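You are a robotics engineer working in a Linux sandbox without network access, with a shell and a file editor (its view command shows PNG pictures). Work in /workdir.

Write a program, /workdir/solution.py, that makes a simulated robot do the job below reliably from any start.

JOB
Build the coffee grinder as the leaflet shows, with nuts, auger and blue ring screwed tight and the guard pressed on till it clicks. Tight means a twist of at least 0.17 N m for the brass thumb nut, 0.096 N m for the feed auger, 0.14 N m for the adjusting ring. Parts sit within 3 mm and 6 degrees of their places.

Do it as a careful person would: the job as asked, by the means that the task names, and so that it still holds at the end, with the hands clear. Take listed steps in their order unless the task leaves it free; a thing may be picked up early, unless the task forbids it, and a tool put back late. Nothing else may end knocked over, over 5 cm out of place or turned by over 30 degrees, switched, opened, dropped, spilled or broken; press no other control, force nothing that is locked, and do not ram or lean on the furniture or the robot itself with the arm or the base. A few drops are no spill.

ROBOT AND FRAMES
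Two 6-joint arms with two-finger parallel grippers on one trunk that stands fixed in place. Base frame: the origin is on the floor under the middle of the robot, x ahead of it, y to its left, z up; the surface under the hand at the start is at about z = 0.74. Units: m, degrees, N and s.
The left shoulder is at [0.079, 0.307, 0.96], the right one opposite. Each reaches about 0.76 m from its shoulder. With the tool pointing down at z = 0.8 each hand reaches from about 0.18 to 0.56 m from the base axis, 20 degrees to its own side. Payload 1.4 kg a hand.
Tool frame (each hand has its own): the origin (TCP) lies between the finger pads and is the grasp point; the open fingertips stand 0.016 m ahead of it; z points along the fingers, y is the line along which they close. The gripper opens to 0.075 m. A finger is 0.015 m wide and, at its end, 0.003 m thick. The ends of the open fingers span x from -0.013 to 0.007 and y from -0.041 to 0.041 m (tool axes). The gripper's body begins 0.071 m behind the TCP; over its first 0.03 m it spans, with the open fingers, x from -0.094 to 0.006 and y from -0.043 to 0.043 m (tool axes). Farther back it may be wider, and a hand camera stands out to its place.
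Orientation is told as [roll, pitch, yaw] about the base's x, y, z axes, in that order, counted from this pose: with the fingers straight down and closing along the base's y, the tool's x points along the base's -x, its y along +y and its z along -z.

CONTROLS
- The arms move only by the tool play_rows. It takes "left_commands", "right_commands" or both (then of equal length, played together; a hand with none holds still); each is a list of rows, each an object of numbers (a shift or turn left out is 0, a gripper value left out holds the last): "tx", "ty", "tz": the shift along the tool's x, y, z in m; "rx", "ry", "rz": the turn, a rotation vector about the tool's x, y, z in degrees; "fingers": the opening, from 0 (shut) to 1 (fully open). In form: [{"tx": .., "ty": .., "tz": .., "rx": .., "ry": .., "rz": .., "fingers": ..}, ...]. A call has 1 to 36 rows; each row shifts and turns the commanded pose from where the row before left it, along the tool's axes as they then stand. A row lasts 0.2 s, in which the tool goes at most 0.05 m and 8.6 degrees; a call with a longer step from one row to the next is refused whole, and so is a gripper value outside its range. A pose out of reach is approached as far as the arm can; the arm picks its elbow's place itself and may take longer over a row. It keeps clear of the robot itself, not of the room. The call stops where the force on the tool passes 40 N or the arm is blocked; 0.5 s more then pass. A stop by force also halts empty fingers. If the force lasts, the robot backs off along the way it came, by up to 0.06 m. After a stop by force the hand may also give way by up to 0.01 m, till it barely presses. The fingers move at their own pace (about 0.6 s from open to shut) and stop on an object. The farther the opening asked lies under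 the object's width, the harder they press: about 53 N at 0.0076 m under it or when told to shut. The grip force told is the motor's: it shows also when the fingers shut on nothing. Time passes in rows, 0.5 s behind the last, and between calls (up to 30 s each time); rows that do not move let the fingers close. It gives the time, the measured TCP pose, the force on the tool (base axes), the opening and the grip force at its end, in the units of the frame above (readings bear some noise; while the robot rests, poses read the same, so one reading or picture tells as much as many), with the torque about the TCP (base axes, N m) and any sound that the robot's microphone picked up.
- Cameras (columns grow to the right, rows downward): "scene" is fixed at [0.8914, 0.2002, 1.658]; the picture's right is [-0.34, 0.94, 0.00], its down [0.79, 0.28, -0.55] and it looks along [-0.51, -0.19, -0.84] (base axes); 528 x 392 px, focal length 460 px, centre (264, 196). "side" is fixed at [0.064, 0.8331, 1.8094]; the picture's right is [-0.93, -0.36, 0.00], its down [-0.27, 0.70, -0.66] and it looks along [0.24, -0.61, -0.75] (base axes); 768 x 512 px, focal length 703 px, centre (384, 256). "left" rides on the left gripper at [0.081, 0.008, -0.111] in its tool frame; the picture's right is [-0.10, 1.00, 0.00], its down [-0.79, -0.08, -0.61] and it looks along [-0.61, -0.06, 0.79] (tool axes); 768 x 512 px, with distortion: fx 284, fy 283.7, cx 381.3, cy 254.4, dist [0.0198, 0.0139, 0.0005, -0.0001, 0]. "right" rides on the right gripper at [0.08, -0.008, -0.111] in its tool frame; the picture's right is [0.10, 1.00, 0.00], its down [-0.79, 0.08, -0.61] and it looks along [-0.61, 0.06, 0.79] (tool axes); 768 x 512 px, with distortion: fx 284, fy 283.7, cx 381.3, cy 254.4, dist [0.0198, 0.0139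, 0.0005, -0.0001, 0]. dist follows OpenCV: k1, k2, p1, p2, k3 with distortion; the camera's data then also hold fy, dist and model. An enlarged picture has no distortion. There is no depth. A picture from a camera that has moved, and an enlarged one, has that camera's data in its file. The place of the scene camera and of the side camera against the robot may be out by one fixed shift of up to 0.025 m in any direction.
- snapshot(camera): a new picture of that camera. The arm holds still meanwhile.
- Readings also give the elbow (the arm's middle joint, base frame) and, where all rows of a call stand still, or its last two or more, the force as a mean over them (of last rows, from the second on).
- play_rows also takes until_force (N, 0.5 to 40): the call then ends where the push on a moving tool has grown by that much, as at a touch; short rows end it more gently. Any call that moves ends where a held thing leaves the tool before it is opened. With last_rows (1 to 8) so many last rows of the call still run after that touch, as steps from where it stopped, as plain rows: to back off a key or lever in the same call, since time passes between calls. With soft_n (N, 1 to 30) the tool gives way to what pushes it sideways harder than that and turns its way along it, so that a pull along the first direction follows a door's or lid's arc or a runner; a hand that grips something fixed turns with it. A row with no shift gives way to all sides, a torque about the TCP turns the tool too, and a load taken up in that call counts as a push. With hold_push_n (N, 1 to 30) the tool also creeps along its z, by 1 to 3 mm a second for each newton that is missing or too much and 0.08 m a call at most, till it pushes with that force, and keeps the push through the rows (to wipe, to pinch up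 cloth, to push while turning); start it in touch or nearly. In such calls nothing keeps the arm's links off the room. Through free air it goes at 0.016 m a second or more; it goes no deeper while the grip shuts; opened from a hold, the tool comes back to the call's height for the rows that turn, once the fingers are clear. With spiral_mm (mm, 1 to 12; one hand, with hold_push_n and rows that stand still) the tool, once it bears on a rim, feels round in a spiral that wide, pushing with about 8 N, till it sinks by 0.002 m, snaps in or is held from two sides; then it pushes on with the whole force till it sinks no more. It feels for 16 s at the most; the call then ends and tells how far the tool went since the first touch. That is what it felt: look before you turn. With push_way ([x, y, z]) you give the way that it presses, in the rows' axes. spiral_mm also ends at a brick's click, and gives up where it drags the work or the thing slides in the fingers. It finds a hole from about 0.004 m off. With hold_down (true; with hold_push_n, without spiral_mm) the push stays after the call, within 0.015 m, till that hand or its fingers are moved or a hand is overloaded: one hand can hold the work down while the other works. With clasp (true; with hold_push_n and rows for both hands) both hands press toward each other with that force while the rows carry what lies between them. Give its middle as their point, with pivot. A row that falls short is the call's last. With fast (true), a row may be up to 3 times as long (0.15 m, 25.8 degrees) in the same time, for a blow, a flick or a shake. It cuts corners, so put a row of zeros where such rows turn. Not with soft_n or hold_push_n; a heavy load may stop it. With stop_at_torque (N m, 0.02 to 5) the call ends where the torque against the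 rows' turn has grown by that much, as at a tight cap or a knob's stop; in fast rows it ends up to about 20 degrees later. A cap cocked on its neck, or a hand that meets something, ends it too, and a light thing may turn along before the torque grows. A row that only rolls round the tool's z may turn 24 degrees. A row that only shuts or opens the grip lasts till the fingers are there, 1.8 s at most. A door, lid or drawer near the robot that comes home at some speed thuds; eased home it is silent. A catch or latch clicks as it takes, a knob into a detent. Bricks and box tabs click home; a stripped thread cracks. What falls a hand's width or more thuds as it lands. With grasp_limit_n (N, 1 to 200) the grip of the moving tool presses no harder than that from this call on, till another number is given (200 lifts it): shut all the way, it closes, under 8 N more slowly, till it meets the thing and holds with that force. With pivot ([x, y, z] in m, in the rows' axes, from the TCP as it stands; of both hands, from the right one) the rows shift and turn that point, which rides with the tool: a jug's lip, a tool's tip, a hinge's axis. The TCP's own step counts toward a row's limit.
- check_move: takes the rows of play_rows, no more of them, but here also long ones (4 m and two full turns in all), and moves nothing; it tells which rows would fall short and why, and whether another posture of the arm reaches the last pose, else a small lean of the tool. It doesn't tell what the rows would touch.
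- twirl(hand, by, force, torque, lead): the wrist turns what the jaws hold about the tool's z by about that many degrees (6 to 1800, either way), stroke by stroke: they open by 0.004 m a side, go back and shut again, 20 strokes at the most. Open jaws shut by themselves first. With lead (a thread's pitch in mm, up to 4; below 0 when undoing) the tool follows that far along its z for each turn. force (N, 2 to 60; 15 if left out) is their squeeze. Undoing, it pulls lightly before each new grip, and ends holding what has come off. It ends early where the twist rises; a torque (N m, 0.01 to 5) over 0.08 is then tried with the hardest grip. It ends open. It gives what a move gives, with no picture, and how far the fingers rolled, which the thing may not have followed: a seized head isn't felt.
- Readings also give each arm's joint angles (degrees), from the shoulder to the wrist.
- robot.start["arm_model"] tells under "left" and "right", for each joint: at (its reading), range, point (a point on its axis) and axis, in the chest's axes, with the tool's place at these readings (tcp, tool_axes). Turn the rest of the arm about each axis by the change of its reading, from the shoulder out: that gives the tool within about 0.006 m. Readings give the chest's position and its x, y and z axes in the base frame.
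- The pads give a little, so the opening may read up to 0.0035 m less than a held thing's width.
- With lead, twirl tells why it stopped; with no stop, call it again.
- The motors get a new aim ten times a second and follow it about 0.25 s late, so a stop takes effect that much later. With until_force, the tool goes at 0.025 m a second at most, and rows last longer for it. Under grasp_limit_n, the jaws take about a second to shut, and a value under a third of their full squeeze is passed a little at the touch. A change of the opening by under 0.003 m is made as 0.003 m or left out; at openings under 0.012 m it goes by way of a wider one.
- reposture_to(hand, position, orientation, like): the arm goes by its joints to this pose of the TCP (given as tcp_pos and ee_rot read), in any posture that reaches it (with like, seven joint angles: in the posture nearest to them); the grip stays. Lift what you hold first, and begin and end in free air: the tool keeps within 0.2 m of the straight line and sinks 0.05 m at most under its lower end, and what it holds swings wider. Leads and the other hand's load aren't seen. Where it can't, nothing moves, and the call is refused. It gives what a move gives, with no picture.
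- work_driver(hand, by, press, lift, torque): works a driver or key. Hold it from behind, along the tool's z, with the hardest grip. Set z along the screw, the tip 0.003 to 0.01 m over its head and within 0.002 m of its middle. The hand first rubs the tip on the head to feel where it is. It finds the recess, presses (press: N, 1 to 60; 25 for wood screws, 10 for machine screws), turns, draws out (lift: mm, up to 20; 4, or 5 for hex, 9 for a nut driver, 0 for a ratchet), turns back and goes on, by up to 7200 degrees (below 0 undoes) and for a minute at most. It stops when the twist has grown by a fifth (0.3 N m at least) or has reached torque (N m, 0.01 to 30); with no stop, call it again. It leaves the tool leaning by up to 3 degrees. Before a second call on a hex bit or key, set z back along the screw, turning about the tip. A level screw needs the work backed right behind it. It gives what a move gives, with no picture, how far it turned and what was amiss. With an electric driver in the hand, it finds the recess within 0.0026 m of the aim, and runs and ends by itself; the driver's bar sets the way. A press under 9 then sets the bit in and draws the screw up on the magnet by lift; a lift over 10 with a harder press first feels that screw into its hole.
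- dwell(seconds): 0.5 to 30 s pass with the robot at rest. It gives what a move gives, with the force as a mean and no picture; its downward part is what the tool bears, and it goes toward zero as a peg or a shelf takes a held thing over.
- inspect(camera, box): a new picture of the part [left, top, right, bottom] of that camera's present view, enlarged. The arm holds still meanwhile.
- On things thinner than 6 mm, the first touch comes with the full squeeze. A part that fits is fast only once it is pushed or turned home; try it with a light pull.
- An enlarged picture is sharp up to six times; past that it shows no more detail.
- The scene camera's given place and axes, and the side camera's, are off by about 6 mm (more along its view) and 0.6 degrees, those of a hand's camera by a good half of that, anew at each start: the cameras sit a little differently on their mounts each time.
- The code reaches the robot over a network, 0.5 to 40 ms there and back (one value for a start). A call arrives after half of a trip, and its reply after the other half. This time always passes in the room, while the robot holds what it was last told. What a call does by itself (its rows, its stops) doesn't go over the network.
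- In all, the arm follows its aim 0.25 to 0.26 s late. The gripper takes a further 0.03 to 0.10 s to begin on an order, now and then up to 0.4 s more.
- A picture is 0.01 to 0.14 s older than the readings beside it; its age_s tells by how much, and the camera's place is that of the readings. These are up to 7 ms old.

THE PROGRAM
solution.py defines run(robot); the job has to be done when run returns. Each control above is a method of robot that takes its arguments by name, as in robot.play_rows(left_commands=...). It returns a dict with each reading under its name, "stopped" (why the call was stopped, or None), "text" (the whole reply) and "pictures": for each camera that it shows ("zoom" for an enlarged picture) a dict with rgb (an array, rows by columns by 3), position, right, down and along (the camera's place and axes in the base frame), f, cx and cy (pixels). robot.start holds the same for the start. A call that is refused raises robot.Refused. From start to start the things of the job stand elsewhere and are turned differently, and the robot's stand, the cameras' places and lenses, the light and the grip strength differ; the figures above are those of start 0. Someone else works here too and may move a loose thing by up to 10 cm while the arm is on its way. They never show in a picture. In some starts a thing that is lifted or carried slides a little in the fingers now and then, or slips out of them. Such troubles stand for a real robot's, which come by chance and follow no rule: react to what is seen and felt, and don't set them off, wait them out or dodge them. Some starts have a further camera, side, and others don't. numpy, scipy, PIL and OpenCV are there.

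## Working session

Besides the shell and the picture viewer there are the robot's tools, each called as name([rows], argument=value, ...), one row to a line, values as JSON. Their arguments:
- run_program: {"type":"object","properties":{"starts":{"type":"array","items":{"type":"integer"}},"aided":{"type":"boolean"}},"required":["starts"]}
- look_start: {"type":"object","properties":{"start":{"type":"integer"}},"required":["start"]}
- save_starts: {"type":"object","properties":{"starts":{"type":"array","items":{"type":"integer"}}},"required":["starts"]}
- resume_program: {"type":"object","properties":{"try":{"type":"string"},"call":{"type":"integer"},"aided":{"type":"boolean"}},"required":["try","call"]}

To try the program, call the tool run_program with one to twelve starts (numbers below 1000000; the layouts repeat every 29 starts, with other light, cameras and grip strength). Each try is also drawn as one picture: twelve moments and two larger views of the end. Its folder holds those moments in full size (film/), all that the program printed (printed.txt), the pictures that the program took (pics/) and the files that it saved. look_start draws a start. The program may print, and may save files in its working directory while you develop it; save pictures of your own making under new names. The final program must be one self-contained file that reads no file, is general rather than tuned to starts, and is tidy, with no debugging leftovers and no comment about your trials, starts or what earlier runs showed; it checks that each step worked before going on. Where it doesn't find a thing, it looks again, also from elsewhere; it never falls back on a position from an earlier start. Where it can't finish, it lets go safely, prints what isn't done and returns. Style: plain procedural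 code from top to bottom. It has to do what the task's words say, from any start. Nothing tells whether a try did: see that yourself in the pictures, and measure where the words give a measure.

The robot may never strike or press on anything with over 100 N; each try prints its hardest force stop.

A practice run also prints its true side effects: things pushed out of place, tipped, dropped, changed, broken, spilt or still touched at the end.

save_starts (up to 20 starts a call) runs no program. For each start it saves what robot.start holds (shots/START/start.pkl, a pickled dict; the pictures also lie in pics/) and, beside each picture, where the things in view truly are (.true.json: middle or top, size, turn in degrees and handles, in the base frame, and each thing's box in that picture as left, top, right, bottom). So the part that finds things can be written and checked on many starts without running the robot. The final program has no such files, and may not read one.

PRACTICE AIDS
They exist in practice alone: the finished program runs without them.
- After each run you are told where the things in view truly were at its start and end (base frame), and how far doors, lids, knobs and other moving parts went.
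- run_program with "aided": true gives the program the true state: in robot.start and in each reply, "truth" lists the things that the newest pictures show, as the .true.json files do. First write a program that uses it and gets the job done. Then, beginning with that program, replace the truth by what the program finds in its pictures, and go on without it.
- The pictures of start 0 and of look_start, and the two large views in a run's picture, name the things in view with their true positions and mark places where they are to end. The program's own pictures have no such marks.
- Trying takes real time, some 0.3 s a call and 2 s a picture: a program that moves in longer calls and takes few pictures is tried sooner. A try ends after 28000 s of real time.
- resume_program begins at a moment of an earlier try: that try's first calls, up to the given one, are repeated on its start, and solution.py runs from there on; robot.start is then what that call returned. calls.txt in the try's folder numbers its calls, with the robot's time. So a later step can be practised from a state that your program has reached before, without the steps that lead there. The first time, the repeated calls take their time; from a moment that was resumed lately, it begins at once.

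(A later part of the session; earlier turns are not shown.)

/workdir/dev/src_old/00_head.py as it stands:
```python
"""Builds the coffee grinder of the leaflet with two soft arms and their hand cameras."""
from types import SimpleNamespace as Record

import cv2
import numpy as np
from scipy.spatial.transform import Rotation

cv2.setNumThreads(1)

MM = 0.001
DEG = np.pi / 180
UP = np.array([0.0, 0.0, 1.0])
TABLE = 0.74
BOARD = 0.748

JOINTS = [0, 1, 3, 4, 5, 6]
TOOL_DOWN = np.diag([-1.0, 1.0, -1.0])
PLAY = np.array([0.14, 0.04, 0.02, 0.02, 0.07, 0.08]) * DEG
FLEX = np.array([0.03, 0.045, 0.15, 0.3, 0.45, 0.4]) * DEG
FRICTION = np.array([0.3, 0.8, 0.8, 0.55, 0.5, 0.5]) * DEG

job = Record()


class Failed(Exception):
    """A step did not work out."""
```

View /workdir/pics/v.png

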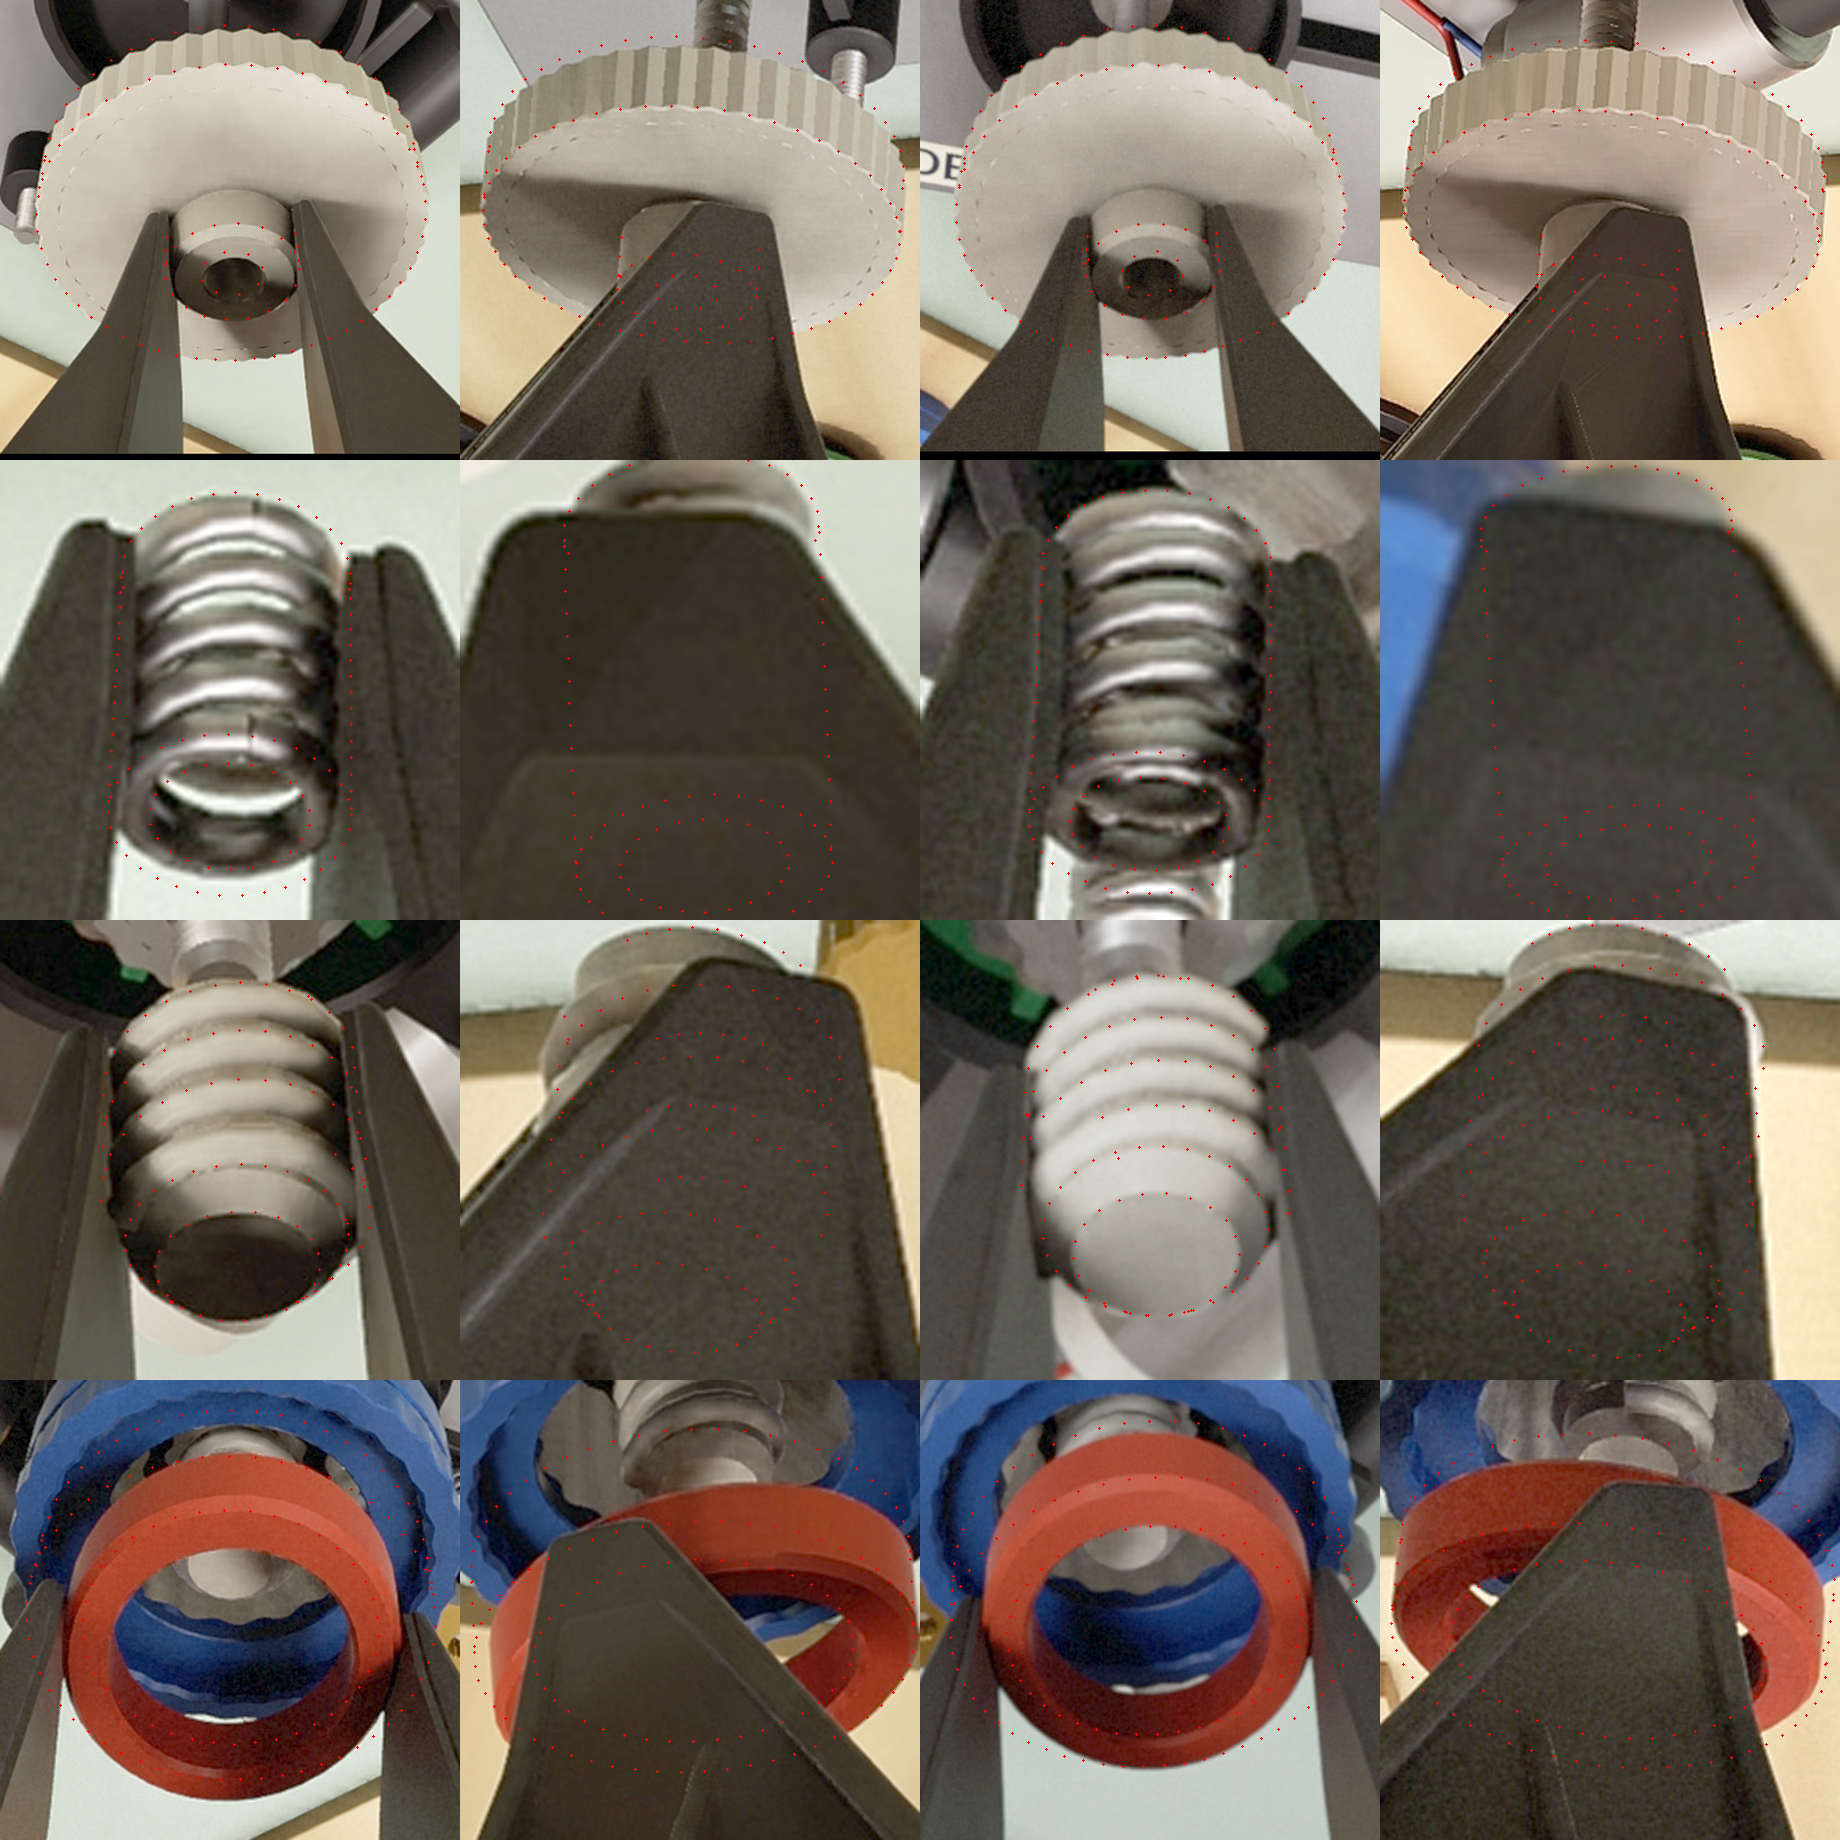

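```bash
cd /workdir; wc -l src/*; cat src/00_head.py src/20_arm.py src/25_move.py
```

```text
    49 src/00_head.py
    92 src/10_geom.py
   107 src/20_arm.py
   129 src/25_move.py
    53 src/30_cam.py
   159 src/32_solid.py
   106 src/34_fit.py
    95 src/36_parts.py
    97 src/40_calib.py
   352 src/42_find.py
   262 src/50_plan.py
   191 src/60_look.py
   298 src/70_work.py
   174 src/80_job.py
  2164 total
"""Builds the coffee grinder of the leaflet with two soft arms and their hand cameras."""
import cv2
import numpy as np
from scipy.spatial.transform import Rotation

cv2.setNumThreads(1)

MM = 0.001
DEG = np.pi / 180
UP = np.array([0.0, 0.0, 1.0])
TABLE = 0.74
BOARD = 0.748

JOINTS = [0, 1, 3, 4, 5, 6]
SQUARE = np.array([0, 0, 90, 90, 90, 0]) * DEG
TOOL_DOWN = np.diag([-1.0, 1.0, -1.0])
OPEN = 75 * MM
TIP = 15.5 * MM

# Per joint: the gears' play, the sag per metre of lever, how far a move down or up ends behind its aim, the least move that
# breaks the friction, how much a move scatters, and the stiffness (N m per radian).
PLAY = np.array([0.14, 0.04, 0.02, 0.02, 0.07, 0.08]) * DEG
FLEX = np.array([0, 2.3, 0, 8.5, 11.5, 15]) * DEG
LAG = np.array([[0.25, 1.05, 0.45, 0.4, 0.42, 0.42], [0.25, 0.8, 0.45, 0.4, 0.42, 0.4]]) * DEG
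LEAST = np.array([0.15, 0.4, 0.5, 0.5, 0.3, 0.3]) * DEG
SCATTER = np.array([0.08, 0.25, 0.3, 0.3, 0.15, 0.15]) * DEG
STIFFNESS = np.array([90, 120, 90, 10, 9, 9])

# How far a fit may take a thing: shifts along x, y, z and turns about them.
LYING_FLAT = (8 * MM, 8 * MM, 4 * MM, 0.7 * DEG, 0.7 * DEG, 10 * DEG)
RESTING = (6 * MM, 6 * MM, 1 * MM, 0.4 * DEG, 0.4 * DEG, 15 * DEG)
LYING_ANYHOW = (6 * MM, 6 * MM, 4 * MM, 15 * DEG, 15 * DEG, 15 * DEG)


class Record:
    def __init__(self, **fields):
        vars(self).update(fields)


class Failed(Exception):
    """A step did not work out."""


def altered(record, **fields):
    return Record(**{**vars(record), **fields})


job = Record()


# ---------------------------------------------------------------- the arms' kinematics

def make_arm(name, start):
    model = start["arm_model"][name]
    chest = np.array([0.0, 0.0, round(start["chest position"][2], 2)])
    axes = Rotation.from_matrix(np.array(model["tool_axes"]).T).as_matrix()
    arm = Record(name=name, side=1 if name == "left" else -1, at=np.radians(model["at"])[JOINTS],
                 range=np.radians(model["range"])[JOINTS], points=np.array(model["point"])[JOINTS] + chest,
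                 axes=unit(np.array(model["axis"])[JOINTS]), tool=frame(axes, model["tcp"] + chest),
                 stand=np.eye(4), offset=np.zeros(6), play=np.zeros(6), lag=LAG.copy(), push=np.zeros(3),
                 held=None, width=0.0)
    arm.told_mount = inverse(arm.tool) @ told_camera(start["pictures"][name])
    arm.mount = arm.told_mount.copy()
    arm.joints, arm.aim = arm.at.copy(), arm.at.copy()
    tool, arm.square, _ = chain(arm, SQUARE)
    arm.wrist = carried(inverse(tool), [*arm.square[5, :2], arm.square[4, 2]])
    return arm


def told_camera(picture):
    axes = np.stack([picture["right"], picture["down"], picture["along"]], 1)
    return frame(Rotation.from_matrix(axes).as_matrix(), picture["position"])


def chain(arm, joints):
    """The tool's pose, and each joint's point and axis."""
    rotation, shift = arm.stand[:3, :3], arm.stand[:3, 3]
    points, axes = np.empty((6, 3)), np.empty((6, 3))
    for k in range(6):
        points[k], axes[k] = rotation @ arm.points[k] + shift, rotation @ arm.axes[k]
        rotation = rotation @ turn(arm.axes[k] * (joints[k] - arm.at[k]))
        shift = points[k] - rotation @ arm.points[k]
    return frame(rotation, shift) @ arm.tool, points, axes


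def jacobian(point, points, axes):
    return np.vstack([cross(axes, point - points).T, axes.T])


def pose_error(goal, pose):
    rotation = cv2.Rodrigues(goal[:3, :3] @ pose[:3, :3].T)[0][:, 0]
    return np.concatenate([goal[:3, 3] - pose[:3, 3], rotation])


def postures(arm, goals):
    """The true joint angles for tool poses, and how far they lie within the arm's range (below 0: out of reach)."""
    goals, (foot, shoulder, elbow, cuff, wrist, _) = inverse(arm.stand) @ goals, arm.square
    x, z = goals[..., :3, 0], goals[..., :3, 2]
    centre = goals[..., :3, :3] @ arm.wrist + goals[..., :3, 3] - foot
    out = unit(centre * [1, 1, 0])
    across = cross(UP, out)
    roll = np.arcsin(np.clip(dot(z, across), -1, 1))
    pitch = np.arctan2(-dot(z, out), -z[..., 2])
    back = -out * np.cos(pitch)[..., None] + UP * np.sin(pitch)[..., None]
    spin = np.arctan2(dot(cross(back, x), z), dot(back, x))
    ahead = dot(centre, out) + (cuff - wrist)[2] * np.sin(pitch) - (shoulder - foot)[0]
    above = centre[..., 2] + (cuff - wrist)[2] * np.cos(pitch) - (shoulder - foot)[2]
    upper, fore = norm(elbow - shoulder), norm(cuff - elbow)
    bend = np.arccos(np.clip((ahead ** 2 + above ** 2 - upper ** 2 - fore ** 2) / (2 * upper * fore), -1, 0.985))
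    second = np.arctan2(ahead, above) - np.arctan2(fore * np.sin(bend), upper + fore * np.cos(bend))
    third = bend + np.arctan2((cuff - elbow)[2], (cuff - elbow)[0])
    joints = np.stack([-arm.side * np.arctan2(out[..., 1], out[..., 0]), second, third,
                       wrap(pitch + np.pi - second - third), np.pi / 2 + arm.side * roll, -arm.side * spin], -1)
    room = np.minimum(joints - np.maximum(arm.offset, 0) - arm.range[:, 0],
                      arm.range[:, 1] - joints + np.minimum(arm.offset, 0)).min(-1)
    slack = (upper + fore - 4 * MM - np.hypot(ahead, above)) / 0.15
    return joints, np.minimum(np.minimum(room, slack), 60 * DEG - np.abs(roll)) - 3 * DEG


def track_joints(arm, told, angles, turn_noise):
    """Merges the read pose and the read joint angles, and follows the play in the gears."""
    pose, points, axes = chain(arm, angles)
    weight = 1 / np.array([0.1 * MM] * 3 + [turn_noise] * 3 + [0.05 * DEG] * 6)
    slope = np.vstack([jacobian(pose[:3, 3], points, axes), np.eye(6)]) * weight[:, None]
    error = np.concatenate([pose_error(arm.stand @ told, pose), np.zeros(6)]) * weight
    joints = angles + np.linalg.lstsq(slope, error, rcond=None)[0]
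    arm.play = np.clip(arm.play + joints - arm.joints, -PLAY, PLAY)
    arm.joints = joints


def sag(arm, joints):
    """How far the links bend under their weight."""
    pose, points, axes = chain(arm, joints)
    centres = np.array([points[3]] * 3 + [carried(pose, [-0.035, 0, -0.12])] * 3)
    return -FLEX * cross(axes, centres - points)[:, 2]


def true_joints(arm):
    return arm.joints - arm.play + arm.offset + sag(arm, arm.joints)


def motor_joints(arm, joints):
    return joints - arm.offset - sag(arm, joints - arm.offset)


def hand_pose(arm):
    return chain(arm, true_joints(arm))[0]


def bearing(arm, point):
    return heading(point - arm.square[0])


def span(arm, point):
    return norm((point - arm.square[0])[:2])


# ---------------------------------------------------------------- moving

def take_readings(reply):
    for arm in job.arms:
        axes = Rotation.from_euler("xyz", reply[arm.name + "_ee_rot"], degrees=True).as_matrix() @ TOOL_DOWN
        angles = np.radians(reply[arm.name + "_joint angles"])[JOINTS]
        track_joints(arm, frame(axes, reply[arm.name + "_tcp_pos"]), angles, 0.04 * DEG)
        arm.opening = reply[arm.name + "_opening"]
        arm.force = np.array(reply[arm.name + "_wrist_force"])
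        arm.torque = np.array(reply[arm.name + "_torque"])
    job.clicked |= "click" in reply["text"]
    job.reply = reply


def anchor(arm):
    """Rows are steps from the last command, so after a stop that command is set afresh to where the arm stands."""
    arm.aim, arm.push = arm.joints.copy(), np.zeros(3)
    pose = inverse(arm.stand) @ chain(arm, arm.aim)[0]
    angles = Rotation.from_matrix(pose[:3, :3] @ TOOL_DOWN).as_euler("xyz", degrees=True)
    try:
        take_readings(job.robot.reposture_to(hand=arm.name, position=pose[:3, 3].tolist(), orientation=angles.tolist(),
                                             like=np.insert(arm.aim / DEG, 2, 0).tolist()))
    except job.robot.Refused as refusal:
        print("The %s arm keeps its last command: %s" % (arm.name, refusal))


def send(arm, aims, opening=None, pace=1, **options):
    """Plays motor aims as rows."""
    rows, pose = [], chain(arm, arm.aim)[0]
    for aim in aims:
        goal = chain(arm, aim)[0]
        step = inverse(pose) @ goal
        count = int(max(norm(step[:3, 3]) / 0.048, norm(turn_vector(step[:3, :3])) / (8.4 * DEG)) / pace) + 1
        for later in [between(pose, goal, k / count) for k in range(1, count + 1)]:
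            step, pose = inverse(pose) @ later, later
            values = np.concatenate([step[:3, 3], turn_vector(step[:3, :3]) / DEG])
            rows.append(dict(zip(("tx", "ty", "tz", "rx", "ry", "rz"), values.tolist())))
    if opening is not None:
        rows[0]["fingers"] = float(np.clip(opening / OPEN, 0, 1))
    if pace > 1:
        options["fast"] = True
    for first in range(0, len(rows), 36):
        reply = job.robot.play_rows(**{arm.name + "_commands": rows[first:first + 36]}, **options)
        take_readings(reply)
        if reply["stopped"] or "out of reach" in reply["text"]:
            for each in job.arms:
                anchor(each)
            if "stop_at_torque" in options and "torque" in str(reply["stopped"]):
                return True
            raise Failed("the %s arm stopped: %s" % (arm.name, reply["stopped"] or "out of reach"))
    arm.aim = aims[-1].copy()
    return False


def set_fingers(arm, opening, force=200):
    send(arm, [arm.aim], opening, grasp_limit_n=force)


def follow(arm, path, opening=None, push=0 * UP, learn=False, pace=1, **options):
    """Moves through true joint angles. Each aim leads by what friction takes, and by what the push (N) needs."""
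    now = true_joints(arm)
    path = np.array([now, *path])
    poses = np.array([chain(arm, joints)[0] for joints in path])
    lengths = [max(norm(step[:3]) / 0.03, norm(step[3:]) / (5.5 * DEG), 1e-6) / pace
               for step in map(pose_error, poses[1:], poses[:-1])]
    marks = np.concatenate([[0], np.cumsum(lengths)])
    share = np.linspace(0, 1, int(marks[-1]) + 4)[1:]
    path = np.array([np.interp(share * share * (3 - 2 * share) * marks[-1], marks, column) for column in path.T]).T
    aims, last, way = [], now, np.zeros(6)
    for k, joints in enumerate(path):
        coming = path[min(k + 2, len(path) - 1)] - last
        way = np.where(np.abs(coming) > 0.5 * LEAST, np.sign(coming), way)
        last = np.where(way != 0, joints, last)
        lead = np.select([way < 0, way > 0], [-arm.lag[0] - PLAY, arm.lag[1] + PLAY], arm.play + (arm.lag[1] - arm.lag[0]) / 2)
        aim = motor_joints(arm, last) + lead
        pose, points, axes = chain(arm, joints)
        force = arm.push + (push - arm.push) * min((k + 1) / 3, 1)
        aims.append(aim + jacobian(carried(pose, UP * TIP), points, axes)[:3].T @ force / STIFFNESS)
    arm.push = push
    stopped = send(arm, aims, opening, pace, **options)
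    if learn:
        went, ways = true_joints(arm) - now, np.array([[-1], [1]])
        seen = ways * (arm.aim - arm.joints) + 0.2 * DEG * (np.abs(went) < 0.3 * LEAST)
        rate = 0.5 if np.abs(went).max() < 3 * DEG else 0.15
        arm.lag = np.clip(arm.lag + rate * (way == ways) * np.clip(seen - arm.lag, -LAG, LAG), 0.2 * LAG, 2.2 * LAG)
    return stopped


def nearest_joints(arm, poses):
    return np.clip(postures(arm, np.array(poses))[0], *(arm.range + [1.5 * DEG, -1.5 * DEG]).T + arm.offset)


def joint_path(arm, poses):
    if postures(arm, np.array(poses))[1].min() < -5 * DEG:
        raise Failed("a move is out of the %s arm's reach" % arm.name)
    return nearest_joints(arm, poses)


def glide(arm, goal, opening=None, push=0 * UP, learn=False, pace=1):
    """A straight move."""
    start = hand_pose(arm)
    path = joint_path(arm, [between(start, goal, share) for share in (0.25, 0.5, 0.75, 1)])
    follow(arm, path, opening, push, learn, pace)


def settle(arm, goal, point, weight, tries=5):
    """Nudges as few joints as will do until the tool stands at goal. The error that counts is weight times the
    shift of point (tool axes) and the turn; it is to get below 1."""
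    choices = (np.arange(1, 64)[:, None] >> np.arange(6)) & 1 > 0
    for attempt in range(tries + 1):
        now = true_joints(arm)
        pose, points, axes = chain(arm, now)
        error = weight @ pose_error(goal @ frame(None, point), pose @ frame(None, point))
        if norm(error) < 1 or attempt == tries:
            return norm(error)
        slope, options = weight @ jacobian(carried(pose, point), points, axes), []
        for moving in choices:
            step = np.zeros(6)
            some = slope[:, moving]
            step[moving] = np.linalg.solve(some.T @ some + np.eye(moving.sum()) / (4 * DEG) ** 2, some.T @ error)
            step = np.sign(step) * np.maximum(np.abs(step), LEAST)
            options.append((norm(error - slope @ step) ** 2 + ((slope * SCATTER * moving) ** 2).sum(), step))
        follow(arm, [now + min(options, key=lambda option: option[0])[1]], learn=True)


def tolerance(level_mm, height_mm, tilt, spin):
    return np.diag(1 / np.array([level_mm * MM, level_mm * MM, height_mm * MM, tilt * DEG, tilt * DEG, spin * DEG]))
```

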